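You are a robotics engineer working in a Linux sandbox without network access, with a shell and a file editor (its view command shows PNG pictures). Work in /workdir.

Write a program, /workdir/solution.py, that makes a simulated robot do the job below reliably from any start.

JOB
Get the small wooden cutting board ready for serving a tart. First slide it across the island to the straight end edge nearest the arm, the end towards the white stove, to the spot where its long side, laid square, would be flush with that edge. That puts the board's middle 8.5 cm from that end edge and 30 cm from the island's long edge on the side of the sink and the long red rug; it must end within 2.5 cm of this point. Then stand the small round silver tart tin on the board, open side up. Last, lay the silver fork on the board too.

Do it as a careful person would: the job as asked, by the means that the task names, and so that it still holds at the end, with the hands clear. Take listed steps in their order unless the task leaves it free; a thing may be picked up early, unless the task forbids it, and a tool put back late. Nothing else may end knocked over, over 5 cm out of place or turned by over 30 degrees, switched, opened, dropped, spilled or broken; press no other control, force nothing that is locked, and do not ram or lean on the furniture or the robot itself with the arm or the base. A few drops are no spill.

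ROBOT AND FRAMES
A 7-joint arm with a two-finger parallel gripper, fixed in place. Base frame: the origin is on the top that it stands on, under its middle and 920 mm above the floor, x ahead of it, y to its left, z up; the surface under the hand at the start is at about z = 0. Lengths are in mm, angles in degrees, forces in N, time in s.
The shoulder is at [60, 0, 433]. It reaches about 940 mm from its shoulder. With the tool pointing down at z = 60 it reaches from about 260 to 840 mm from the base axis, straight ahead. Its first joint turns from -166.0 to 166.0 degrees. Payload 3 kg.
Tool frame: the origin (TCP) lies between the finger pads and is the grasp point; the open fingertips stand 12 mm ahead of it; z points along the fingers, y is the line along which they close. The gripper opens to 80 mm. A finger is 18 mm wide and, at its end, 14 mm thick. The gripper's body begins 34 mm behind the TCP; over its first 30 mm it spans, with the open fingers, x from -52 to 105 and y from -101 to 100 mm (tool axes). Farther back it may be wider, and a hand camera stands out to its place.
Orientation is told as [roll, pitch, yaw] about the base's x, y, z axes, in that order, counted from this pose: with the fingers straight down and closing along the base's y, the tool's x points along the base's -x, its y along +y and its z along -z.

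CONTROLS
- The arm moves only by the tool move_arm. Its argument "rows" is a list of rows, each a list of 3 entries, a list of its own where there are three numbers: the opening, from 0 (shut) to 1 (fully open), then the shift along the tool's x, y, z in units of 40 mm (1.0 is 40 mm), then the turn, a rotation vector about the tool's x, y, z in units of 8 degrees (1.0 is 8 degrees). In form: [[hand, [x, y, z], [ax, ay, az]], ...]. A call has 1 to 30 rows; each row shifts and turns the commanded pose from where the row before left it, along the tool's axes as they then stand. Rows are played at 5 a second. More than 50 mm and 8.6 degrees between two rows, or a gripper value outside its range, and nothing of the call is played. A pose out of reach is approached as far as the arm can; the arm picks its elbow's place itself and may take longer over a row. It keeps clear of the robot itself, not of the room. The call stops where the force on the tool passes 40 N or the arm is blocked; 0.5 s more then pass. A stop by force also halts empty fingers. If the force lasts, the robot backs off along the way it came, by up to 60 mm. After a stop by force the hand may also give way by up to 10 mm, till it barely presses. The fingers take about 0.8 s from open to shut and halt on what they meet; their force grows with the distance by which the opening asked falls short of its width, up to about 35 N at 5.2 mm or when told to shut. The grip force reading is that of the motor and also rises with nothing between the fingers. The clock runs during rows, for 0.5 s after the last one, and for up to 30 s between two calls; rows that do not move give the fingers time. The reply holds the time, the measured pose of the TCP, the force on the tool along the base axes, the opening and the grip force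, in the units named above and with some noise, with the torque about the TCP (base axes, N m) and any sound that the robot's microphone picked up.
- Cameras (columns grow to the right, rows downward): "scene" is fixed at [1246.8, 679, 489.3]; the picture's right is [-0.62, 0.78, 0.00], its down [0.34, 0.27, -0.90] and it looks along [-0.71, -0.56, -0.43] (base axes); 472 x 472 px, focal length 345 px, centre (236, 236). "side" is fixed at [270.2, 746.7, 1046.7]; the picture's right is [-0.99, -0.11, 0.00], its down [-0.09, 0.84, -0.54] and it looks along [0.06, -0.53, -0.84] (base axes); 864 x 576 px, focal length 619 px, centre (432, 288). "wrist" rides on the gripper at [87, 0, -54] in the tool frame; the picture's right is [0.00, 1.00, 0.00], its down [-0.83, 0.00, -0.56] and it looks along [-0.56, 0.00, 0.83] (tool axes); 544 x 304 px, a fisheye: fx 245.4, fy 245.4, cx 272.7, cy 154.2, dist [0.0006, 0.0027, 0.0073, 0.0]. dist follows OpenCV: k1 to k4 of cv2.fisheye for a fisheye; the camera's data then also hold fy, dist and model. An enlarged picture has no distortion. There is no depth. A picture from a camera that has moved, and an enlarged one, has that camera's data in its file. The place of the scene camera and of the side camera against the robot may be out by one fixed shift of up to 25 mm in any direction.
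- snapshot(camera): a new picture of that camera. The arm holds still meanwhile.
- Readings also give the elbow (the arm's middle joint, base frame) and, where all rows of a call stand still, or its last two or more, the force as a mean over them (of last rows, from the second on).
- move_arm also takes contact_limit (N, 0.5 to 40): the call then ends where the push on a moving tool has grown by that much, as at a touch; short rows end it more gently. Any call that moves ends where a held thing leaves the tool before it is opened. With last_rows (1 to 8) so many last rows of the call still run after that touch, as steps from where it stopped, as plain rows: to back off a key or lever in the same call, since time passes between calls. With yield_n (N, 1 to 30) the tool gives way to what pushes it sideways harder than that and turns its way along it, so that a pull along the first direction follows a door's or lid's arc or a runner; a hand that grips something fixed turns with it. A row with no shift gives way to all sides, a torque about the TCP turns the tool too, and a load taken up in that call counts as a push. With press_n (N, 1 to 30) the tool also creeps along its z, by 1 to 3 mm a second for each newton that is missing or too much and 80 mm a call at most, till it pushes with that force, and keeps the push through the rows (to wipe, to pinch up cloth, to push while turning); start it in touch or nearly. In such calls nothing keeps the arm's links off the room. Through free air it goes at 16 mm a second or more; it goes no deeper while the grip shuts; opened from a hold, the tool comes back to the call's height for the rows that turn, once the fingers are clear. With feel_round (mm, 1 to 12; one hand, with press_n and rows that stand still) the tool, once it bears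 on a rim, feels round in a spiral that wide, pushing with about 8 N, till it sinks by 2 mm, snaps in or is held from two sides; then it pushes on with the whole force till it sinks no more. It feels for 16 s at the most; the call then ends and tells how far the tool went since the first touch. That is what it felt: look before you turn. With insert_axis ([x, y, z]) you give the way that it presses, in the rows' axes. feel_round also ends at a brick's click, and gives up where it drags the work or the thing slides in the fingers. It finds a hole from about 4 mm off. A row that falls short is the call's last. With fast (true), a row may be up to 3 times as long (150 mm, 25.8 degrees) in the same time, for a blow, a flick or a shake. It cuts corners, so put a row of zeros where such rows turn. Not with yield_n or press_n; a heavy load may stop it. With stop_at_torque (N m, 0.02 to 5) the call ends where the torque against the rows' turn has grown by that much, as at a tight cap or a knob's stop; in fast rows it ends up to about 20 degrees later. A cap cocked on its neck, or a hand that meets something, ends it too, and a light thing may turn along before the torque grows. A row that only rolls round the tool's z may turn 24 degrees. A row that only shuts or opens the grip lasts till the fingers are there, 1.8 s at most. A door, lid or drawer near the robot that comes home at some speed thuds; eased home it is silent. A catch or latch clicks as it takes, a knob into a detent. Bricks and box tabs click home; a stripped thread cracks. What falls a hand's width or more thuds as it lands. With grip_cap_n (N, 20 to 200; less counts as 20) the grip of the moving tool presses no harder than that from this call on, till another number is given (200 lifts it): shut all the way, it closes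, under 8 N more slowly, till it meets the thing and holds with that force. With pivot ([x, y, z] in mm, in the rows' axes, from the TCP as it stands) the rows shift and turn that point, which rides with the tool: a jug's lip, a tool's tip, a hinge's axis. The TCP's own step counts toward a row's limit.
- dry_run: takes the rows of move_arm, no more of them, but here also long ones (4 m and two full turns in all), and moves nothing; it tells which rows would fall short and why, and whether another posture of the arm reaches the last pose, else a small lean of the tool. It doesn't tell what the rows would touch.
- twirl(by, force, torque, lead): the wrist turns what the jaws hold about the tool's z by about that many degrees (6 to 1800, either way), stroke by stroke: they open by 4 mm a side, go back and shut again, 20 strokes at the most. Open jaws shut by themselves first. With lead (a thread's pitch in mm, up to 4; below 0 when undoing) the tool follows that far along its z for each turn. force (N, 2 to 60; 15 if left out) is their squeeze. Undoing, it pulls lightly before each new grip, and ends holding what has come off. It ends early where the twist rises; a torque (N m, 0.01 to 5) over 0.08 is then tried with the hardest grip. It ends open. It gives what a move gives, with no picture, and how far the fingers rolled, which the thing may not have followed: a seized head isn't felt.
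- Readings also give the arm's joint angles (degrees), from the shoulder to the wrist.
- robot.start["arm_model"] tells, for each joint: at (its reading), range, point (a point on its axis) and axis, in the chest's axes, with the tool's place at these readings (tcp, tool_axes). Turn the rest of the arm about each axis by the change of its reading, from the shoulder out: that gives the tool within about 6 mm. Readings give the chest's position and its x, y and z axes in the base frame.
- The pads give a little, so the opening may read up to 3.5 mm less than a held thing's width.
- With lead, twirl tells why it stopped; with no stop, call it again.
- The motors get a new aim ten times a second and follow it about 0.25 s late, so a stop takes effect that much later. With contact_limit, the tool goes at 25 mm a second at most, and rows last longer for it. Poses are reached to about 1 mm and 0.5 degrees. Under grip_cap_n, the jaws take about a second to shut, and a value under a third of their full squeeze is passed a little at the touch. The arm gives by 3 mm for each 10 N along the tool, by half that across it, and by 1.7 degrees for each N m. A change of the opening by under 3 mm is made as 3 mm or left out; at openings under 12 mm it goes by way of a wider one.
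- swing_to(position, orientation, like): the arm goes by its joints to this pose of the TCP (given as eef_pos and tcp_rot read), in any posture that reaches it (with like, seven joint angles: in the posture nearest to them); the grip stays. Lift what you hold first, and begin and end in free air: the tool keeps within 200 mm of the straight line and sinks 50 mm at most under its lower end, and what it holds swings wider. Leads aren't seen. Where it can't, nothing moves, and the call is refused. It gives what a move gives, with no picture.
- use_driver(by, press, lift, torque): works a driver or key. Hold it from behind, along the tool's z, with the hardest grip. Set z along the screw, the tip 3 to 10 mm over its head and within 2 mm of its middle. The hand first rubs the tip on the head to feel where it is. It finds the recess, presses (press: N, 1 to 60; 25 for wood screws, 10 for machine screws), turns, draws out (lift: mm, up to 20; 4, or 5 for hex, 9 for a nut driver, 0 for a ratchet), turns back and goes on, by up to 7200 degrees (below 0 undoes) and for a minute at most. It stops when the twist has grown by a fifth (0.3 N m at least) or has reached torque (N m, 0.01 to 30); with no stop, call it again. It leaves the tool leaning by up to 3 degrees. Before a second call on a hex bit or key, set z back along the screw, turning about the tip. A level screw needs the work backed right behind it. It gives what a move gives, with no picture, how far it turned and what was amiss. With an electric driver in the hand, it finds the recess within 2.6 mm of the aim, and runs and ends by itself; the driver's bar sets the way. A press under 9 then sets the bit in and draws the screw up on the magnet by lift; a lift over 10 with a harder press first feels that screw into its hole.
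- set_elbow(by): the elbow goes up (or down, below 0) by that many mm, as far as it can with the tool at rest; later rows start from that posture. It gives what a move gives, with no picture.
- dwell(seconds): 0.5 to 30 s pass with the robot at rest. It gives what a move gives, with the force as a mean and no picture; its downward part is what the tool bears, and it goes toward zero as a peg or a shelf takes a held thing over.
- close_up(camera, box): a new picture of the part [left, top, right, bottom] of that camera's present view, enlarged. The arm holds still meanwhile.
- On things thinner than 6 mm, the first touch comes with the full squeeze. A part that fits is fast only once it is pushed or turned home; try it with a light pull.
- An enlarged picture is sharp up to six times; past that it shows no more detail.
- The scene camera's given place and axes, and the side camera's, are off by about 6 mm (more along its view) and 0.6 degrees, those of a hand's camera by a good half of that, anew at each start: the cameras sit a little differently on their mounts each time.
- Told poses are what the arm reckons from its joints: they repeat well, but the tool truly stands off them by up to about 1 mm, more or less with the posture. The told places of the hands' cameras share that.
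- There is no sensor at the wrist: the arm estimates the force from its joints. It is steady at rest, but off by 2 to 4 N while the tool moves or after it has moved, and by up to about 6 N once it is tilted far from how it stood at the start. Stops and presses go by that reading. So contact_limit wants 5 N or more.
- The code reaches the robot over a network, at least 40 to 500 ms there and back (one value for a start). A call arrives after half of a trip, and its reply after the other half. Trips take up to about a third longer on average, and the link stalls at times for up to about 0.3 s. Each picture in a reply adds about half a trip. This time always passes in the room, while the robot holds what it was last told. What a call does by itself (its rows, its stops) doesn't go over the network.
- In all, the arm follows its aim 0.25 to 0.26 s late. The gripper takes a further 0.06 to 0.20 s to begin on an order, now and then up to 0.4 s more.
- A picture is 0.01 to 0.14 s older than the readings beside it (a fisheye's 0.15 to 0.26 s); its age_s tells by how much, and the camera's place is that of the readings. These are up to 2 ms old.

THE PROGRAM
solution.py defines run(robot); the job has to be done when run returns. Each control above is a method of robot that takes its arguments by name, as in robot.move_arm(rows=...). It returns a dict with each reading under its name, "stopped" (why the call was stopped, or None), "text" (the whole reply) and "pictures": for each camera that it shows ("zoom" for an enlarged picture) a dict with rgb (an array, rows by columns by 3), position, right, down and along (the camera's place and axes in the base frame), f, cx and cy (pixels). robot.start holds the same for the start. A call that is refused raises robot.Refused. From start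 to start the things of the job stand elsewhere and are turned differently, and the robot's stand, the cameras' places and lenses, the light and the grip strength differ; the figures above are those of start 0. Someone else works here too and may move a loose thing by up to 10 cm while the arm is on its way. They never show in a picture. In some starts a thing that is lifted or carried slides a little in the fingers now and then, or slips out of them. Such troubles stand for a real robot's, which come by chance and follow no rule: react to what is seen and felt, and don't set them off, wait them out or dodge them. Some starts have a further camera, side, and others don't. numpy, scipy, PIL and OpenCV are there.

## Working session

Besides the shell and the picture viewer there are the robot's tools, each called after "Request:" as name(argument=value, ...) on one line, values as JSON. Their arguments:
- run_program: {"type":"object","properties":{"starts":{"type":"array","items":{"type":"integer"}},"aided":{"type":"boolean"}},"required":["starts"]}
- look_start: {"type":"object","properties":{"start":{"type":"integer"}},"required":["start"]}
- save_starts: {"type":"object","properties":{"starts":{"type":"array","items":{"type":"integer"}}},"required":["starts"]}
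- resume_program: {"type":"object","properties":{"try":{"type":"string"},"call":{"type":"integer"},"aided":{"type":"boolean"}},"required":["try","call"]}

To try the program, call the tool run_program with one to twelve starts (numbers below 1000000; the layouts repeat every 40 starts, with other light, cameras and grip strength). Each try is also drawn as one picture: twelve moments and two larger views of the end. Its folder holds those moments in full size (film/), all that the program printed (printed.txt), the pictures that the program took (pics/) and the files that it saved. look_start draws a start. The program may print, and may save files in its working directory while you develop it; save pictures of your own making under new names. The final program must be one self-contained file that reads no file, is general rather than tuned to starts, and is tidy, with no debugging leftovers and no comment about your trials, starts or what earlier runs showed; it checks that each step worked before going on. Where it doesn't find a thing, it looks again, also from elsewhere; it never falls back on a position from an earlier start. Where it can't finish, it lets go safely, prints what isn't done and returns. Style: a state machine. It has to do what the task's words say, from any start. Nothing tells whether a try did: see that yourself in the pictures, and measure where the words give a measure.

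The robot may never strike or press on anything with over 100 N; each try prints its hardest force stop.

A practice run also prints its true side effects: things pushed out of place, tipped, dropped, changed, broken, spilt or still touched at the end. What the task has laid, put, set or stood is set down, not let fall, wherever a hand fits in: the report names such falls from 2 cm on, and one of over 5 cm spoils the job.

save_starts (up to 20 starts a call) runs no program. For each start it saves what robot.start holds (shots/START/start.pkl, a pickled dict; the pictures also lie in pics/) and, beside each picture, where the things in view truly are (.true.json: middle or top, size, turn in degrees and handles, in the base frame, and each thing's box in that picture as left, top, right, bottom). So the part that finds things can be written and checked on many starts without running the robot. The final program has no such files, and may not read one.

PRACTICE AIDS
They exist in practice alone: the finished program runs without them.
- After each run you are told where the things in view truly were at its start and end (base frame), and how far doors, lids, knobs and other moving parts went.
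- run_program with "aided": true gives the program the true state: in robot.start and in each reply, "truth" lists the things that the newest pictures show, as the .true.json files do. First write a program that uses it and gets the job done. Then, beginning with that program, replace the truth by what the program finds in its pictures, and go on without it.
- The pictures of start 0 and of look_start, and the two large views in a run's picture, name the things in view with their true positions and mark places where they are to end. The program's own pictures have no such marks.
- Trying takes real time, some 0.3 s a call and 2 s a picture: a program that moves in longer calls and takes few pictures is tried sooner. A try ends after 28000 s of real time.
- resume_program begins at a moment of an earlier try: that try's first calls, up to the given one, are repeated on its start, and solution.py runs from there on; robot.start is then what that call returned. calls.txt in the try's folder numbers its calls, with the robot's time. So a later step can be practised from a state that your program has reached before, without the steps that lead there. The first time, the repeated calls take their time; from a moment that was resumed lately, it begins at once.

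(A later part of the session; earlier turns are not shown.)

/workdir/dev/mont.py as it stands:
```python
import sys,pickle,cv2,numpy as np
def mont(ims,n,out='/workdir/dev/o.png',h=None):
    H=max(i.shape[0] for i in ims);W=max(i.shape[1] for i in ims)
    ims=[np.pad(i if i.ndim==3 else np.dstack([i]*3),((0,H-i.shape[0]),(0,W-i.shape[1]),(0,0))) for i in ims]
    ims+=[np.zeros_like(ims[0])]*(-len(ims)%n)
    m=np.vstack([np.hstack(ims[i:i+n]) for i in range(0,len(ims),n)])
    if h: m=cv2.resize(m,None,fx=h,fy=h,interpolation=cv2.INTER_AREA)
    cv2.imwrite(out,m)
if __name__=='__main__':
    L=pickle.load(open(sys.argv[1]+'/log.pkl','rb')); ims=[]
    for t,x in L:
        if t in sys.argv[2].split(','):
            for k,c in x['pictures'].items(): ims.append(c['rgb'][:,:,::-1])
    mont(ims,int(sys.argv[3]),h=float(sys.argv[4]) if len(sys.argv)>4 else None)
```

View /workdir/dev/o.png

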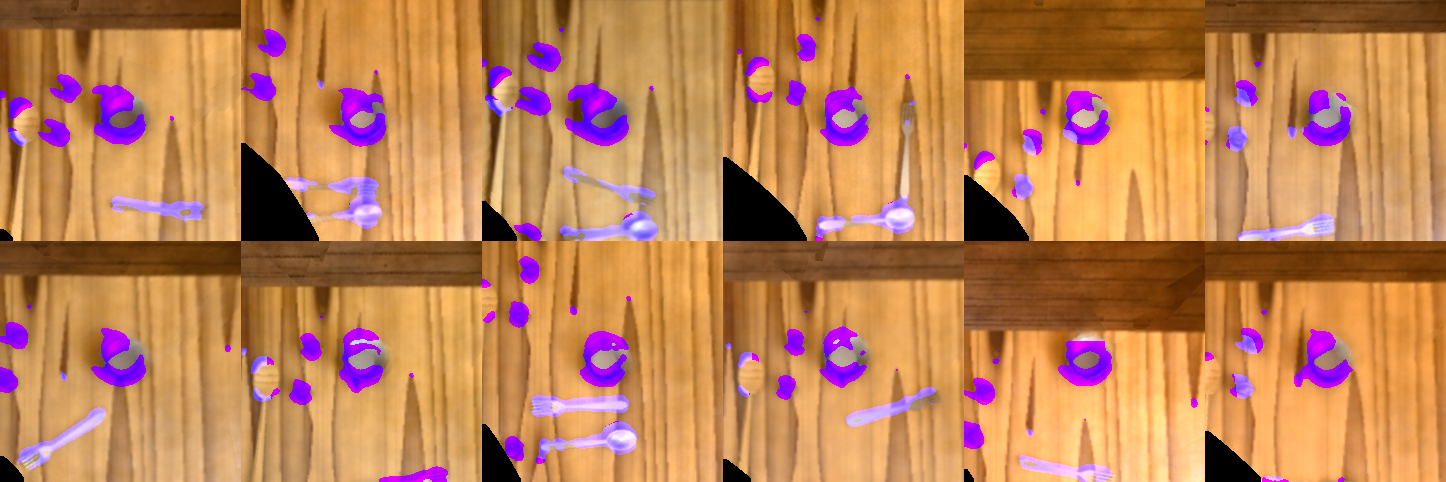

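```bash
cd /workdir; ls; cat src/a_head.py src/b_view.py
```

```text
dev
pics
runs
shots
solution.py
src
start0
"""Slide the cutting board to the island's end edge, then put the tart tin and the fork on it.

Everything is found with the hand camera: its pictures are laid flat on the island's top and
searched for the outlines of the things. Lengths are in mm, angles in degrees, forces in N.
"""
from dataclasses import dataclass, replace
from itertools import product
from typing import Callable

import cv2
import numpy as np
from scipy import fft
from scipy.ndimage import map_coordinates, maximum_filter
from scipy.optimize import least_squares, minimize
from scipy.spatial.transform import Rotation

# The job and its things.
GOAL_FROM_END, GOAL_FROM_SIDE, GOAL_TOLERANCE = 85.0, 300.0, 25.0
BOARD_LENGTH, BOARD_WIDTH, BOARD_TOP = 260.0, 170.0, 22.0
TIN_RIM, TIN_FLOOR, TIN_HEIGHT = 41.5, 26.0, 24.0
CUTLERY_HEIGHT, CLUTTER_HEIGHT = 9.0, 34.0

# The robot.
UP = np.array([0.0, 0.0, 1.0])
TOOL_DOWN = np.diag([-1.0, 1.0, -1.0])
SHOULDER = np.array([60.0, 0.0, 433.0])
CAMERA_IN_TOOL, CAMERA_TILT = np.array([87.0, 0.0, -54.0]), 34.0
FINGERTIP, FULL_OPENING = 12.0, 80.0


# ---------------------------------------------------------------------------- geometry

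def turn(axis, degrees):
    return Rotation.from_euler(axis, degrees, degrees=True).as_matrix()


def heading(degrees):
    """The level unit vector with this bearing."""
    return np.array([np.cos(np.radians(degrees)), np.sin(np.radians(degrees)), 0.0])


def bearing(vector):
    return float(np.degrees(np.arctan2(vector[1], vector[0])))


def wrap(degrees, period=360.0):
    return (degrees + period / 2) % period - period / 2


def at_height(point, z):
    return np.array([point[0], point[1], z], float)


def level_distance(a, b):
    return float(np.hypot(a[0] - b[0], a[1] - b[1]))


def around_shoulder(radius, azimuth, z):
    return at_height(SHOULDER + radius * heading(azimuth), z)


@dataclass
class Place:
    """A point with a bearing: where a thing lies, or a frame on the island's top."""
    point: np.ndarray
    yaw: float = 0.0
    score: float = 0.0

    def to_base(self, x, y, z=0.0):
        return self.point + turn("z", self.yaw) @ [x, y, z]

    def from_base(self, points):
        return (points - self.point) @ turn("z", self.yaw)


class Grid:
    """A level raster round a place; columns run along its x axis and rows along its y axis."""

    def __init__(self, place, half_x, half_y, cell):
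        self.place, self.cell = place, cell
        self.xs = np.arange(-half_x, half_x + cell / 2, cell)
        self.ys = np.arange(-half_y, half_y + cell / 2, cell)
        x, y = np.meshgrid(self.xs, self.ys)
        self.points = (place.point + x[..., None] * heading(place.yaw)
                       + y[..., None] * heading(place.yaw + 90)).astype(np.float32)

    def cells(self, points):
        x, y, _ = np.moveaxis(self.place.from_base(points), -1, 0)
        return (x - self.xs[0]) / self.cell, (y - self.ys[0]) / self.cell

    def point(self, column, row):
        x = self.xs[0] + np.asarray(column, float)[..., None] * self.cell
        y = self.ys[0] + np.asarray(row, float)[..., None] * self.cell
        return self.place.point + x * heading(self.place.yaw) + y * heading(self.place.yaw + 90)


# ---------------------------------------------------------------------------- pictures

class View:
    """One picture of the hand camera. `mount` is the shared correction of the camera's seat."""

    def __init__(self, picture, tool_point, tool_axes, opening, mount):
        self.picture, self.opening, self.mount = picture, opening, mount
        self.tool_point, self.tool_axes = tool_point, tool_axes

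    def camera(self, mount=None):
        mount = self.mount if mount is None else mount
        axes = np.column_stack([self.picture[key] for key in ("right", "down", "along")])
        twist = Rotation.from_rotvec(mount[3:], degrees=True).as_matrix()
        return self.picture["position"] + axes @ mount[:3], axes @ twist

    def rays(self, points):
        position, axes = self.camera()
        return (points - position.astype(points.dtype)) @ axes.astype(points.dtype)

    def pixels(self, points):
        x, y, z = np.moveaxis(self.rays(points), -1, 0)
        if "dist" in self.picture:
            off_axis = np.hypot(x, y) + 1e-6
            angle = np.arctan2(off_axis, z)
            bend = sum(k * angle ** (2 * i + 2) for i, k in enumerate(self.picture["dist"]))
            scale = angle * (1 + bend) / off_axis
        else:
            scale = 1 / np.maximum(z, 1e-3)
        scale = scale * self.picture["f"]
        return self.picture["cx"] + x * scale, self.picture["cy"] + y * scale

    def behind_hand(self, points):
        """Which points the fingers or the gripper's body hide."""
        eye = (self.camera()[0] - self.tool_point) @ self.tool_axes
        sight = (points - self.tool_point) @ self.tool_axes - eye
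        hidden = np.zeros(points.shape[:-1], bool)
        for face in (-13.0, 0.0, 13.0):
            share = (face - eye[0]) / np.minimum(sight[..., 0], -1e-3)
            y = np.abs(eye[1] + share * sight[..., 1]) - self.opening / 2
            z = eye[2] + share * sight[..., 2]
            hidden |= (share < 1) & ((z < -28) | ((z < FINGERTIP + 5) & (y > -7) & (y < 34)))
        return hidden

    def flatten(self, grid):
        """The picture laid on the grid, and where that is really seen."""
        rgb = self.picture["rgb"]
        column, row = (p.astype(np.float32) for p in self.pixels(grid.points))
        rays = self.rays(grid.points)
        seen = ((column > 2) & (column < rgb.shape[1] - 3) & (row > 2) & (row < rgb.shape[0] - 3)
                & (rays[..., 2] > 0.52 * np.linalg.norm(rays, axis=-1))
                & ~self.behind_hand(grid.points))
        flat = cv2.remap(rgb, column, row, cv2.INTER_LINEAR, borderMode=cv2.BORDER_REPLICATE)
        return flat.astype(np.float32), seen

    def sharpness(self, grid):
        """Pixels per mm on the grid, in the foreshortened direction."""
        sight = grid.points - self.camera()[0].astype(np.float32)
        return self.picture["f"] * np.abs(sight[..., 2]) / np.sum(sight ** 2, axis=-1)


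def blur(image, sigma):
    return cv2.GaussianBlur(image, (0, 0), sigma)


def shrink(mask, cells):
    return cv2.erode(mask.astype(np.uint8), np.ones((2 * cells + 1,) * 2, np.uint8)) > 0


def texture(flat):
    """The fine pattern of a picture, freed of its lighting, as bytes."""
    grey = np.log(flat.mean(axis=-1) + 20)
    fine = blur(grey, 0.8) - blur(grey, 5)
    return np.clip(128 + 45 * fine / np.sqrt(blur(fine ** 2, 12) + 4e-4), 0, 255).astype(np.uint8)


def common_points(first, second, grid):
    """Rays of two views to the same spots of the island's top, with each spot's 2x2 weight."""
    (flat_a, seen_a), (flat_b, seen_b) = first.flatten(grid), second.flatten(grid)
    sharp = np.minimum(first.sharpness(grid), second.sharpness(grid)) > 0.18
    wooden = flat_a[..., 1] - flat_a[..., 2] > 12
    image_a, image_b = texture(flat_a), texture(flat_b)
    mask = (shrink(seen_a & seen_b, 10) & sharp & wooden).astype(np.uint8)
    start = cv2.goodFeaturesToTrack(image_a, 400, 0.02, 8, mask=mask, blockSize=9)
    if start is None:
        return None
    flow = dict(winSize=(21, 21), maxLevel=1)
    end = cv2.calcOpticalFlowPyrLK(image_a, image_b, start, None, **flow)[0]
    back = cv2.calcOpticalFlowPyrLK(image_b, image_a, end, None, **flow)[0]
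    start, end, back = start[:, 0], end[:, 0], back[:, 0]
    kept, weights = [], []
    for i in np.flatnonzero(np.linalg.norm(back - start, axis=1) < 0.5):
        patch_a, patch_b = (cv2.getRectSubPix(image, (21, 21), tuple(map(float, p[i]))).astype(float)
                            for image, p in ((image_a, start), (image_b, end)))
        if min(patch_a.std(), patch_b.std()) > 1 and np.corrcoef(patch_a.ravel(), patch_b.ravel())[0, 1] > 0.8:
            slopes = np.stack([g.ravel() for g in np.gradient(patch_a)[::-1]])
            values, vectors = np.linalg.eigh(slopes @ slopes.T)
            kept.append(i)
            weights.append(np.sqrt(np.abs(values) / values[1])[:, None] * vectors.T)
    if not kept:
        return None
    return first.rays(grid.point(*start[kept].T)), second.rays(grid.point(*end[kept].T)), np.array(weights)


def calibrate(views, mount):
    """Correct the camera's seat, in place, so that the views agree on the island's grain."""
    grid = Grid(Place(np.array([350.0, 0.0, 0.0])), 650, 900, 2.0)

    def on_top(view, rays, guess):
        position, axes = view.camera(guess)
        rays = rays @ axes.T
        return position[:2] - rays[:, :2] * (position[2] / rays[:, 2:])

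    def misfit(guess):
        parts = [6 * guess / [3, 3, 7, 0.35, 0.35, 0.35]]
        for first, second, (rays_a, rays_b, weights) in pairs:
            apart = on_top(first, rays_a, guess) - on_top(second, rays_b, guess)
            apart = np.einsum("nij,nj->ni", weights, apart)
            size = np.sum(apart ** 2, axis=1, keepdims=True) + 1e-9
            parts.append((apart * np.sqrt(np.log1p(size / 0.5) / size) * 2).ravel())
        return np.concatenate(parts)

    for _ in range(2):
        pairs = [(a, b, common_points(a, b, grid)) for a, b in zip(views, views[1:])]
        pairs = [pair for pair in pairs if pair[2] is not None]
        mount[:] = least_squares(misfit, mount, x_scale=[3, 3, 7, 0.35, 0.35, 0.35]).x
```

```bash
cd /workdir; cat src/c_find.py src/d_island.py
```

```text
# ---------------------------------------------------------------------------- outlines

def yellowness(flat):
    """High on the island's wood; low on metal, cloth, rug and floor."""
    return flat[..., 1] - flat[..., 2]


def darkness(flat):
    """Low on the board's pale top; higher in the shade round it."""
    return -flat[..., 0]


@dataclass
class Outline:
    """Points on a thing's edges with their outward normals, both as complex numbers."""
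    points: np.ndarray
    normals: np.ndarray
    height: float
    period: float       # the turn after which it looks the same; 0 if it is round
    tone: Callable      # what rises from the thing to its surroundings
    tone_share: float   # how much that rise counts, against edges of any kind


def polygon(corners, step):
    """Points and normals along the sides of a polygon that runs anticlockwise."""
    points, normals = [], []
    for a, b in zip(corners, np.roll(corners, -1)):
        count = max(1, round(abs(b - a) / step))
        points += list(a + (b - a) * (np.arange(count) + 0.5) / count)
        normals += [-1j * (b - a) / abs(b - a)] * count
    return np.array(points), np.array(normals)


def mirrored(half):
    """The whole polygon from its half on the positive side, given from the rear end forwards."""
    half = np.array([complex(*corner) for corner in half])
    return np.concatenate([half.conj(), half[::-1]])


def circle(radius):
    normals = np.exp(2j * np.pi * np.arange(72) / 72)
    return radius * normals, normals


HANDLE = [(-95, 4), (-82, 8.7)]
FORK_HEAD = [(26, 3.2), (43, 12), (95, 12)]
TINES = [(52, 12), (95, 12), (95, 8.6), (53, 8.6), (53, 5.1), (95, 5.1), (95, 1.7), (53, 1.7)]
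SPOON_BOWL = [(36, 3.5), (43, 12), (55, 18), (66, 19.5), (78, 18), (89, 12), (95, 1)]
BOARD_SIDE = [(-BOARD_LENGTH / 2, BOARD_WIDTH / 2), (BOARD_LENGTH / 2, BOARD_WIDTH / 2)]

BOARD = Outline(*polygon(mirrored(BOARD_SIDE), 3), BOARD_TOP - 1, 180, darkness, 0.65)
TIN = Outline(*circle(TIN_RIM), TIN_HEIGHT, 0, yellowness, 0.6)
TIN_INSIDE = Outline(*circle(TIN_FLOOR), 2, 0, yellowness, 0.0)
FORK = Outline(*polygon(mirrored(HANDLE + FORK_HEAD), 2), 4, 360, yellowness, 0.7)
FORK_TINES = Outline(*polygon(mirrored(TINES), 1.5), 6, 360, yellowness, 0.3)
SPOON = Outline(*polygon(mirrored(HANDLE + SPOON_BOWL), 2), 4, 360, yellowness, 0.7)


def slope(image, sigma):
    smooth = blur(image, sigma)
    return (cv2.Sobel(smooth, -1, 1, 0) + 1j * cv2.Sobel(smooth, -1, 0, 1)) / 8


def blend(views, grid, measure):
    """The mean over the views of what `measure` makes of each, the sharper views counting more."""
    total, weights = 0.0, np.float32(1e-6)
    for view in views:
        flat, seen = view.flatten(grid)
        weight = shrink(seen, 3) * view.sharpness(grid) ** 3
        if weight.any():
            exposure = 150 / max(np.median(flat[seen][:, 1]), 30)
            total = total + measure(flat * np.float32(exposure)) * weight
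            weights = weights + weight
    seen = np.broadcast_to(weights > 1e-5, grid.points.shape[:2])
    return total / weights * seen, seen


class Matcher:
    """Looks for one outline in the edges that several views agree on, round a given place."""

    def __init__(self, outline, views, place, half_x, half_y, cell):
        self.outline, self.level = outline, place.point[2]
        self.grid = Grid(Place(place.point + outline.height * UP, place.yaw), half_x, half_y, cell)
        fields, seen = blend(views, self.grid, self.edges)
        self.fields = np.broadcast_to(fields, (2, *seen.shape)).astype(np.complex64)

    def edges(self, flat):
        """Two fields: the rise of the outline's tone, and edges of any kind as doubled angles."""
        wide = max(4.0, 10 / self.grid.cell)
        channels = yellowness(flat), 0.6 * flat.mean(axis=-1), 0.6 * (flat[..., 0] - flat[..., 1])
        slopes = [slope(channel, 1.0) for channel in channels]
        energy = sum(np.abs(s) ** 2 for s in slopes)
        lines = sum(s ** 2 for s in slopes) / (energy + blur(energy, wide) + 2.0)
        lines -= blur(lines.real, wide) + 1j * blur(lines.imag, wide)
        rise = slope(self.outline.tone(flat), 1.0)
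        energy = np.abs(rise) ** 2
        rise /= np.sqrt(energy + blur(energy, wide) + 4.0)
        return np.stack([self.outline.tone_share * rise, 1.5 * (1 - self.outline.tone_share) * lines])

    def turned(self, yaw):
        spin = np.exp(1j * np.radians(yaw - self.grid.place.yaw))
        return self.outline.points * spin / self.grid.cell, self.outline.normals * spin

    def score(self, place):
        """How well the outline fits at that place: near 0 by chance, near 1 at best."""
        cells, normals = self.turned(place.yaw)
        column, row = self.grid.cells(place.point)
        rise, lines = (map_coordinates(field, [row + cells.imag, column + cells.real], order=1)
                       for field in self.fields)
        return float(np.mean(rise * normals.conj() + lines * normals.conj() ** 2).real)

    def refine(self, place):
        """The best fit next to that place."""
        def moved(step):
            return Place(place.point + [step[0], step[1], 0], place.yaw + step[2] * bool(self.outline.period))

        simplex = np.vstack([np.zeros(3), np.diag([self.grid.cell, self.grid.cell, 1.0])])
        found = minimize(lambda step: -self.score(moved(step)), simplex[0], method="Nelder-Mead",
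                         options=dict(initial_simplex=simplex, xatol=0.1, fatol=1e-3))
        return replace(moved(found.x), score=-found.fun)

    def search(self, count=1, allowed=None):
        """The best places for the outline, the best first."""
        rows, columns = self.fields.shape[1:]
        margin = int(np.abs(self.outline.points).max() / self.grid.cell) + 2
        shape = [fft.next_fast_len(max(n, margin) + margin) for n in (rows, columns)]
        spectra = fft.fft2(self.fields, shape)
        best, best_yaw = np.full((rows, columns), -1.0), np.zeros((rows, columns))
        for yaw in self.grid.place.yaw + np.arange(0, self.outline.period or 1, 2.0):
            cells, normals = self.turned(yaw)
            index = np.round(cells.imag).astype(int), np.round(cells.real).astype(int)
            kernels = np.zeros((2, *shape), np.complex64)
            np.add.at(kernels[0], index, normals / len(cells))
            np.add.at(kernels[1], index, normals ** 2 / len(cells))
            fit = fft.ifft2((spectra * fft.fft2(kernels).conj()).sum(axis=0)).real[:rows, :columns]
            best_yaw[fit > best] = yaw
            best = np.maximum(best, fit)
        if allowed is not None:
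            best[~allowed(self.grid.points)] = -1
        peaks = np.argwhere(best == maximum_filter(best, 2 * int(30 / self.grid.cell) + 1))
        peaks = peaks[np.argsort(-best[tuple(peaks.T)])[:count]]
        places = [self.refine(Place(at_height(self.grid.point(column, row), self.level), best_yaw[row, column]))
                  for row, column in peaks]
        return sorted(places, key=lambda place: -place.score)


def woodiness(views, place, half_x, half_y):
    """How strongly a patch is coloured like wood: over 0.3 on wood, far less on cloth or metal."""
    share, seen = blend(views, Grid(place, half_x, half_y, 3.0), lambda flat: yellowness(flat) / (flat[..., 1] + 1))
    return float(np.median(share[seen])) if seen.any() else 0.0


# ---------------------------------------------------------------------------- the island

def drop_off(views, grid, direction):
    """At each cell, how sharply the wood's colour ends on going that way (1 is +x, 1j is +y)."""
    fall, seen = blend(views, grid, lambda flat: -(slope(yellowness(flat), 1.2) * np.conj(direction)).real)
    return fall * seen


def fit_edge(along, across, fall, degree):
    """A polynomial through the steepest fall of each line of `fall`, and the share that lies on it."""
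    strong = fall.max(axis=1) > 0.3 * np.percentile(fall.max(axis=1), 75)
    along, found = along[strong], across[fall.argmax(axis=1)][strong]
    if len(along) < 20:
        return None, 0.0
    picks = np.random.default_rng(0)
    trials = [np.polyfit(along[i], found[i], degree)
              for i in (picks.choice(len(along), degree + 1, replace=False) for _ in range(200))]
    near = max((np.abs(np.polyval(trial, along) - found) < 3 for trial in trials), key=np.sum)
    return np.polyfit(along[near], found[near], degree), near.sum() / len(fall)


def guess_goal(views):
    """A first goal from afar. Its x axis runs along the end edge, away from the sink's side,
    and its y axis points over the end edge, which lies across the wood's grain."""
    foot = at_height(SHOULDER, 0)
    grain, seen = blend(views, Grid(Place(foot), 700, 700, 3.0),
                        lambda flat: np.exp(2j * np.angle(slope(flat[..., 0], 1.0))) * (yellowness(flat) > 45))
    across_grain = np.degrees(np.angle(np.sum(grain * seen))) / 2
    ends = []
    for yaw in (across_grain, across_grain + 180):
        grid = Grid(Place(foot + 750 * heading(yaw + 90), yaw), 350, 400, 4.0)
        profile = blur(drop_off(views, grid, 1j), 1.5).mean(axis=1)
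        ends.append(Place(grid.place.to_base(0, grid.ys[profile.argmax()]), yaw, profile.max()))
    end = max(ends, key=lambda place: place.score)
    grid = Grid(Place(end.to_base(-500, -GOAL_FROM_END), end.yaw), 400, 40, 4.0)
    profile = blur(drop_off(views, grid, -1), 1.5).mean(axis=0)
    if min(end.score, profile.max()) < 1.5:
        return None
    return Place(grid.place.to_base(grid.xs[profile.argmax()] + GOAL_FROM_SIDE, 0), end.yaw)


def measure_goal(views, goal):
    """The goal from a fit of the straight end edge and the bowed long edge; None if they don't show."""
    grid = Grid(Place(goal.to_base(50, GOAL_FROM_END), goal.yaw), 300, 45, 1.5)
    line, share = fit_edge(grid.xs, grid.ys, drop_off(views, grid, 1j).T, 1)
    if share < 0.3:
        return None
    end = Place(grid.place.to_base(0, line[1]), goal.yaw + np.degrees(np.arctan(line[0])))
    grid = Grid(Place(end.to_base(-50 - GOAL_FROM_SIDE, -GOAL_FROM_END), end.yaw), 60, 75, 1.5)
    line, share = fit_edge(grid.ys, grid.xs, drop_off(views, grid, -1), 1)
    if share < 0.4:
        return None
    return Place(grid.place.to_base(line[1] + GOAL_FROM_SIDE, 0), end.yaw)


def on_island(goal, points, margin=0.0):
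    x, y, _ = np.moveaxis(goal.from_base(points), -1, 0)
    return (y < GOAL_FROM_END - margin) & (x > margin - GOAL_FROM_SIDE)


def on_board(board, points, margin=0.0):
    x, y, _ = np.moveaxis(np.abs(board.from_base(points)), -1, 0)
    return (x < BOARD_LENGTH / 2 - margin) & (y < BOARD_WIDTH / 2 - margin)


class Heights:
    """A map of how high things stand round a place, for keeping the hand clear of them."""

    def __init__(self, goal, centre):
        self.goal = goal
        self.grid = Grid(Place(at_height(centre, 0), goal.yaw), 240, 240, 2.0)
        self.map = np.zeros(self.grid.points.shape[:2], np.float32)

    def add_clutter(self, views):
        """Whatever breaks the run of the grain is a thing; of these only cutlery counts as flat."""
        across, _ = blend(views, self.grid, lambda flat: np.abs(slope(np.log(flat.mean(axis=-1) + 20), 1.0).imag))
        things = (blur(np.asarray(across, np.float32), 2.5) > 0.028) & on_island(self.goal, self.grid.points, 20)
        self.map[things] = CLUTTER_HEIGHT
        for outline in (FORK, SPOON):
            for place in Matcher(outline, views, self.grid.place, 240, 240, 2.0).search(2):
                if place.score > 0.4:
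                    near = self.covered(outline, place, 14)
                    self.map[near] = np.minimum(self.map[near], CUTLERY_HEIGHT)

    def covered(self, outline, place, margin):
        spots = place.to_base(0, 0) + np.outer(outline.points.real, heading(place.yaw)) \
            + np.outer(outline.points.imag, heading(place.yaw + 90))
        corners = np.round(np.column_stack(self.grid.cells(spots))).astype(np.int32)
        mask = cv2.fillPoly(np.zeros(self.map.shape, np.uint8), [corners], 1)
        return cv2.polylines(mask, [corners], True, 1, 1 + int(2 * margin / self.grid.cell)) > 0

    def set(self, outline, place, height, margin=0.0):
        self.map[self.covered(outline, place, margin)] = height

    def overlap(self, points):
        """How far, summed up, the points would dip into things or come too near them."""
        column, row = self.grid.cells(points)
        height = map_coordinates(maximum_filter(self.map, 9), [row, column], order=0)
        return float(np.maximum(height - points[:, 2], 0).sum())
```

```bash
cd /workdir; cat dev/lib0.py dev/env.py dev/data.py dev/t_det.py; ls runs dev
```

```text
import numpy as np, cv2, pickle, time
from scipy.spatial.transform import Rotation as Rot
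DOWN=np.diag([-1.,1.,-1.])
def rot(ax,deg): return Rot.from_euler(ax,deg,degrees=True).as_matrix()
def polar(r,az,z): return np.array([r*np.cos(np.radians(az)),r*np.sin(np.radians(az)),z])
class Arm:
    def __init__(s,robot): s.r=robot; s.last=robot.start; s.hand=1.0; s.log=[]
    def pose(s): return np.array(s.last['eef_pos'],float), Rot.from_euler('xyz',s.last['tcp_rot'],degrees=True).as_matrix()@DOWN
    def rows(s,way,step=45,turn=8):
        p,R=s.pose(); out=[]
        for q,Q in way:
            q=np.array(q,float); w=Rot.from_matrix(R.T@Q).as_rotvec()
            n=max(1,int(np.ceil(max(np.linalg.norm(q-p)/step,np.degrees(np.linalg.norm(w))/turn))))
            d=(q-p)/n
            for i in range(n):
                out.append([s.hand,(R.T@d/40).tolist(),(np.degrees(w)/n/8).tolist()]); R=R@Rot.from_rotvec(w/n).as_matrix()
            p=q
        return out
    def go(s,way,step=45,turn=8,**k):
        rows=s.rows(way,step,turn)
        for i in range(0,len(rows),30):
            s.last=s.r.move_arm(rows=rows[i:i+30],**k)
            if s.last['stopped']: break
        return s.last
    def grip(s,mm,**k):
        s.hand=mm/80; s.last=s.r.move_arm(rows=[[s.hand,[0,0,0],[0,0,0]]]*2,**k); return s.last
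    def snap(s,tag,cam='wrist'):
        x=s.r.snapshot(camera=cam); s.log.append((tag,x)); return x
    def zoom(s,tag,box,cam='wrist'):
        x=s.r.close_up(camera=cam,box=box); s.log.append((tag,x)); return x
    def save(s): pickle.dump(s.log,open('log.pkl','wb'))
def thing(x,n): return [t for t in x['truth'] if t['name']==n][0]
def brief(tag,x): print(tag,x.get('t'),x.get('eef_pos'),x.get('tcp_rot'),'F',x.get('wrist_force'),'gap',x.get('finger_gap'),x.get('gripper_force'),'q',x.get('joint angles'),x['stopped'])
def goal_of(x):
    I=thing(x,'island end'); a=np.radians(I['yaw']); u=np.array([np.cos(a),np.sin(a),0]); v=np.array([-np.sin(a),np.cos(a),0])
    return np.array(I['top'])-280.7*u+393.9*v,I['yaw']
def box_at(x,P,half):
    c=x['pictures']['wrist']; d=np.array(P)-c['position']; X,Y,Z=d@c['right'],d@c['down'],d@c['along']
    th=np.arctan2(np.hypot(X,Y),Z); k=c['f']*th/np.hypot(X,Y); u,v=c['cx']+k*X,c['cy']+k*Y; h=c['f']*half/np.linalg.norm(d)
    return [int(max(0,u-h)),int(max(0,v-h)),int(min(544,u+h)),int(min(304,v+h))]
def pinch_R(eaz,roll,pitch,side):
    e=polar(1,eaz,0); Z=np.array([0,0,1.]); r=np.radians(roll)
    z=-e*np.sin(r)-Z*np.cos(r); y=side*(e*np.cos(r)-Z*np.sin(r))
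    return np.column_stack([np.cross(y,z),y,z])@rot('y',pitch)
def tt(x,n):
    t=[t for t in x['truth'] if t['name']==n]
    return t and (t[0]['centre'],t[0]['yaw'],t[0]['tilt'],t[0]['foot_top_z'])
import sys,glob,time; sys.path.insert(0,'/workdir/dev')
from data import *
for f in sorted(glob.glob('/workdir/src/[a-d]_*.py')): exec(compile(open(f).read(),f,'exec'))
def mkviews(d):
    L=pickle.load(open(d+'/log.pkl','rb')); _,T=load(d); V={}; mount=np.zeros(6)
    for t,x in L:
        for c in x.get('pictures',{}).values():
            B=np.column_stack([c['right'],c['down'],c['along']])
            Bt=np.column_stack([[0,1,0],[-0.8265,0,-0.563],[-0.563,0,0.8265]])
            R=B@Bt.T; p=c['position']-R@[86.6,0,-53.5]
            V.setdefault(t,[]).append(View(c,p,R,80,mount))
    return V,T,mount
def island(T):
    I=T['island end'][0]; return Place(Place(np.array(I['top']),I['yaw']).to_base(-280.7,393.9),I['yaw'])
import pickle,glob,numpy as np,cv2,sys
sys.path.insert(0,'/workdir/dev')
from mont import mont
def load(d):
    L=pickle.load(open(d+'/log.pkl','rb')); T={}; V={}
    for t,x in L:
        for th in x.get('truth',[]): T.setdefault(th['name'],{})[str(th.get('centre',th.get('top')))]=th
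        for c in x.get('pictures',{}).values(): V.setdefault(t,[]).append(c)
    return V,{k:list(v.values()) for k,v in T.items()}
RUNS=sorted(glob.glob('/workdir/runs/007_*'),key=lambda s:int(s.split('start')[1]))
from env import *
M=pickle.load(open('mounts.pkl','rb')); ims=[]
def err(p,t,per): return '%.2f d%.1f a%.1f'%(p.score,level_distance(p.point,t['centre']),wrap(p.yaw-t['yaw'],per) if per else 0)
ge=lambda g:g and (I.from_base(g.point)[:2].round(1).tolist(),round(float(wrap(g.yaw-I.yaw)),1))
for d in RUNS:
    V,T,m=mkviews(d); m[:]=M[d][2]; I=island(T); t=time.time()
    g=guess_goal(V['ring1']); print(d[-7:],'goal',ge(g),ge(measure_goal(V['ring1'],g)),ge(measure_goal(V['board'][1:],g)))
    C=Place(I.to_base(240,-280),I.yaw); on=lambda P:on_island(I,P)
    b=Matcher(BOARD,V['ring1'],C,620,420,3).search(2,allowed=on); B=T['bread board'][0]
    b2=Matcher(BOARD,V['board'][:1],b[0],240,200,2).search(2)
    print('   board',[err(p,B,180) for p in b],[err(p,B,180) for p in b2],'wood %.2f cloth %.2f'%(woodiness(V['board'][:1],b2[0],100,60),woodiness(V['ring1'],Place(I.to_base(280,-290),I.yaw),100,60)))
    b=Matcher(FORK,V['ring1'],C,620,420,2.5).search(12,allowed=on); B=T['silver fork'][0]
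    print('   fork ',[err(p,B,360)+' w%.2f'%w for p in b for w in [woodiness(V['ring1'],p,90,45)] if w>.3][:3],end=' ')
    for n in ('silver fork','silver soup spoon'):
        B=T[n][0]; P=Place(np.array(B['centre'])*[1,1,0],B['yaw'])
        f=Matcher(FORK,V[n+'z'][:1],P,125,40,1.).search(1)[0]
        print(n[-5:],err(f,B,360),'tines %.2f'%Matcher(FORK_TINES,V[n+'z'][:1],f,110,30,.5).refine(f).score,end=' ')
    print()
    H=Heights(I,T['tart tin'][0]['centre']); H.add_clutter(V['ring2']+V['tart tin'][:1])
    f,_=blend(V['ring2'],H.grid,lambda f:np.moveaxis(f,-1,0)); f=np.moveaxis(f,0,-1)[...,::-1].clip(0,255).astype('u1').copy()
    f[H.map>5,0]=255; f[H.map>20,1]=0; ims.append(f[::-1])
mont(ims,6)
dev:
data.py
env.py
lib0.py
m_scene.png
m_side.png
m_wrist.png
mont.py
mounts.pkl
o.png
rect0.py
t_cal.py
t_det.py
t_mos.py
t_v.py
tab.py
v0.py

runs:
002_start1
003_start0
004_start0
005_start0
006_start1
007_start0
007_start1
007_start11
007_start12
007_start14
007_start15
007_start3
007_start4
007_start5
007_start7
007_start8
007_start9
```

```bash
cd /workdir; cat solution.py; cat runs/007_start12/printed.txt | cut -c1-260 | head -50; cat dev/tab.py dev/mont.py; python dev/tab.py | head -60; nproc; free -g
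```

```text
import numpy as np, cv2, pickle, time
from scipy.spatial.transform import Rotation as Rot
DOWN=np.diag([-1.,1.,-1.])
def rot(ax,deg): return Rot.from_euler(ax,deg,degrees=True).as_matrix()
def polar(r,az,z): return np.array([r*np.cos(np.radians(az)),r*np.sin(np.radians(az)),z])
class Arm:
    def __init__(s,robot): s.r=robot; s.last=robot.start; s.hand=1.0; s.log=[]
    def pose(s): return np.array(s.last['eef_pos'],float), Rot.from_euler('xyz',s.last['tcp_rot'],degrees=True).as_matrix()@DOWN
    def rows(s,way,step=45,turn=8):
        p,R=s.pose(); out=[]
        for q,Q in way:
            q=np.array(q,float); w=Rot.from_matrix(R.T@Q).as_rotvec()
            n=max(1,int(np.ceil(max(np.linalg.norm(q-p)/step,np.degrees(np.linalg.norm(w))/turn))))
            d=(q-p)/n
            for i in range(n):
                out.append([s.hand,(R.T@d/40).tolist(),(np.degrees(w)/n/8).tolist()]); R=R@Rot.from_rotvec(w/n).as_matrix()
            p=q
        return out
    def go(s,way,step=45,turn=8,**k):
        rows=s.rows(way,step,turn)
        for i in range(0,len(rows),30):
            s.last=s.r.move_arm(rows=rows[i:i+30],**k)
            if s.last['stopped']: break
        return s.last
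    def grip(s,mm,**k):
        s.hand=mm/80; s.last=s.r.move_arm(rows=[[s.hand,[0,0,0],[0,0,0]]]*2,**k); return s.last
    def snap(s,tag,cam='wrist'):
        x=s.r.snapshot(camera=cam); s.log.append((tag,x)); return x
    def zoom(s,tag,box,cam='wrist'):
        x=s.r.close_up(camera=cam,box=box); s.log.append((tag,x)); return x
    def save(s): pickle.dump(s.log,open('log.pkl','wb'))
def thing(x,n): return [t for t in x['truth'] if t['name']==n][0]
def brief(tag,x): print(tag,x.get('t'),x.get('eef_pos'),x.get('tcp_rot'),'F',x.get('wrist_force'),'gap',x.get('finger_gap'),x.get('gripper_force'),'q',x.get('joint angles'),x['stopped'])
def goal_of(x):
    I=thing(x,'island end'); a=np.radians(I['yaw']); u=np.array([np.cos(a),np.sin(a),0]); v=np.array([-np.sin(a),np.cos(a),0])
    return np.array(I['top'])-280.7*u+393.9*v,I['yaw']
def box_at(x,P,half):
    c=x['pictures']['wrist']; d=np.array(P)-c['position']; X,Y,Z=d@c['right'],d@c['down'],d@c['along']
    th=np.arctan2(np.hypot(X,Y),Z); k=c['f']*th/np.hypot(X,Y); u,v=c['cx']+k*X,c['cy']+k*Y; h=c['f']*half/np.linalg.norm(d)
    return [int(max(0,u-h)),int(max(0,v-h)),int(min(544,u+h)),int(min(304,v+h))]
def pinch_R(eaz,roll,pitch,side):
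    e=polar(1,eaz,0); Z=np.array([0,0,1.]); r=np.radians(roll)
    z=-e*np.sin(r)-Z*np.cos(r); y=side*(e*np.cos(r)-Z*np.sin(r))
    return np.column_stack([np.cross(y,z),y,z])@rot('y',pitch)
def tt(x,n):
    t=[t for t in x['truth'] if t['name']==n]
    return t and (t[0]['centre'],t[0]['yaw'],t[0]['tilt'],t[0]['foot_top_z'])
SH=np.array([60.,0,0])
def view(cam,az,tilt):
    R=rot('z',az)@rot('y',34-tilt)@DOWN
    return np.array(cam)-R@[87,0,-54],R
def look(target,az,tilt,dist):
    cam=np.array(target)-dist*np.array([np.sin(np.radians(tilt))*np.cos(np.radians(az)),np.sin(np.radians(tilt))*np.sin(np.radians(az)),-np.cos(np.radians(tilt))])
    return view(cam,az,tilt+8)
def azof(p): return np.degrees(np.arctan2(p[1],p[0]-60))
def run(robot):
    a=Arm(robot); S=robot.start; a.log.append(('start',{k:v for k,v in S.items() if k!='pictures'}))
    goal,yaw=goal_of(S)
    p,R=a.pose(); a.go([([p[0],p[1],400],R)])
    still=lambda: robot.dwell(seconds=0.5)
    for az in (-50,-10,30,70):
        a0=azof(a.pose()[0]); n=int(abs(az-a0)//20)+1
        a.go([view(SH+polar(340,t,480),t,18) for t in np.linspace(a0,az,n+1)[1:]]); x=a.snap('ring1')
    b=np.array(thing(S,'bread board')['centre'])
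    v=polar(1,yaw+90,0); u=polar(1,yaw,0)
    for tgt,az in ((b,azof(b)),(goal-u*130,azof(goal-u*130)),(goal+u*50,azof(goal+u*50))):
        a.go([look(tgt,az,12,400)]); x=a.snap('board')
    for az in yaw+np.array([70,50,30,10]):
        a.go([view(SH+polar(590,az,420),az,24)]); x=a.snap('ring2'); a.zoom('ring2z',[120,0,424,304])
    for n in ('silver soup spoon','silver fork','tart tin'):
        ts=[t for _,y in a.log for t in y['truth'] if t['name']==n]
        if not ts: continue
        c=np.array(ts[-1]['centre'])
        for da,tilt in ((0,25),(30,25)):
            if da and n=='silver soup spoon': continue
            a.go([look(c,azof(c)+da,tilt,260)]); x=a.snap(n); a.zoom(n+'z',box_at(x,c,115))
    a.save()
import pickle,json,glob,sys,numpy as np
def truth(s):
    T={}
    for f in sorted(glob.glob(f'/workdir/shots/{s}/pics/*.true.json')):
        for t in json.load(open(f))['things']:
            T.setdefault((t['name'],str(t.get('centre',t.get('top')))),t)
    return list(T.values())
if __name__=='__main__':
  for s in map(int,sys.argv[1:]):
    st=pickle.load(open(f'shots/{s}/start.pkl','rb'))
    T=truth(s)
    g=lambda n:[t for t in T if t['name']==n]
    print(s,list(st['pictures']),st['eef_pos'],st['tcp_rot'])
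    for n in ['island end','bread board','tart tin','silver fork','silver soup spoon','dish cloth','kitchen roll']:
        for t in g(n): print('    ',n,t.get('centre',t.get('top')),t.get('size'),t.get('yaw'), round(np.hypot(*t.get('centre',t.get('top'))[:2])))
    print('    ',sorted(set(t['name'] for t in T)))
import sys,pickle,cv2,numpy as np
def mont(ims,n,out='/workdir/dev/o.png',h=None):
    H=max(i.shape[0] for i in ims);W=max(i.shape[1] for i in ims)
    ims=[np.pad(i if i.ndim==3 else np.dstack([i]*3),((0,H-i.shape[0]),(0,W-i.shape[1]),(0,0))) for i in ims]
    ims+=[np.zeros_like(ims[0])]*(-len(ims)%n)
    m=np.vstack([np.hstack(ims[i:i+n]) for i in range(0,len(ims),n)])
    if h: m=cv2.resize(m,None,fx=h,fy=h,interpolation=cv2.INTER_AREA)
    cv2.imwrite(out,m)
if __name__=='__main__':
    L=pickle.load(open(sys.argv[1]+'/log.pkl','rb')); ims=[]
    for t,x in L:
        if t in sys.argv[2].split(','):
            for k,c in x['pictures'].items(): ims.append(c['rgb'][:,:,::-1])
    mont(ims,int(sys.argv[3]),h=float(sys.argv[4]) if len(sys.argv)>4 else None)
2
               total        used        free      shared  buff/cache   available
Mem:               3           0           3           0           0           3
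Swap:              0           0           0
```

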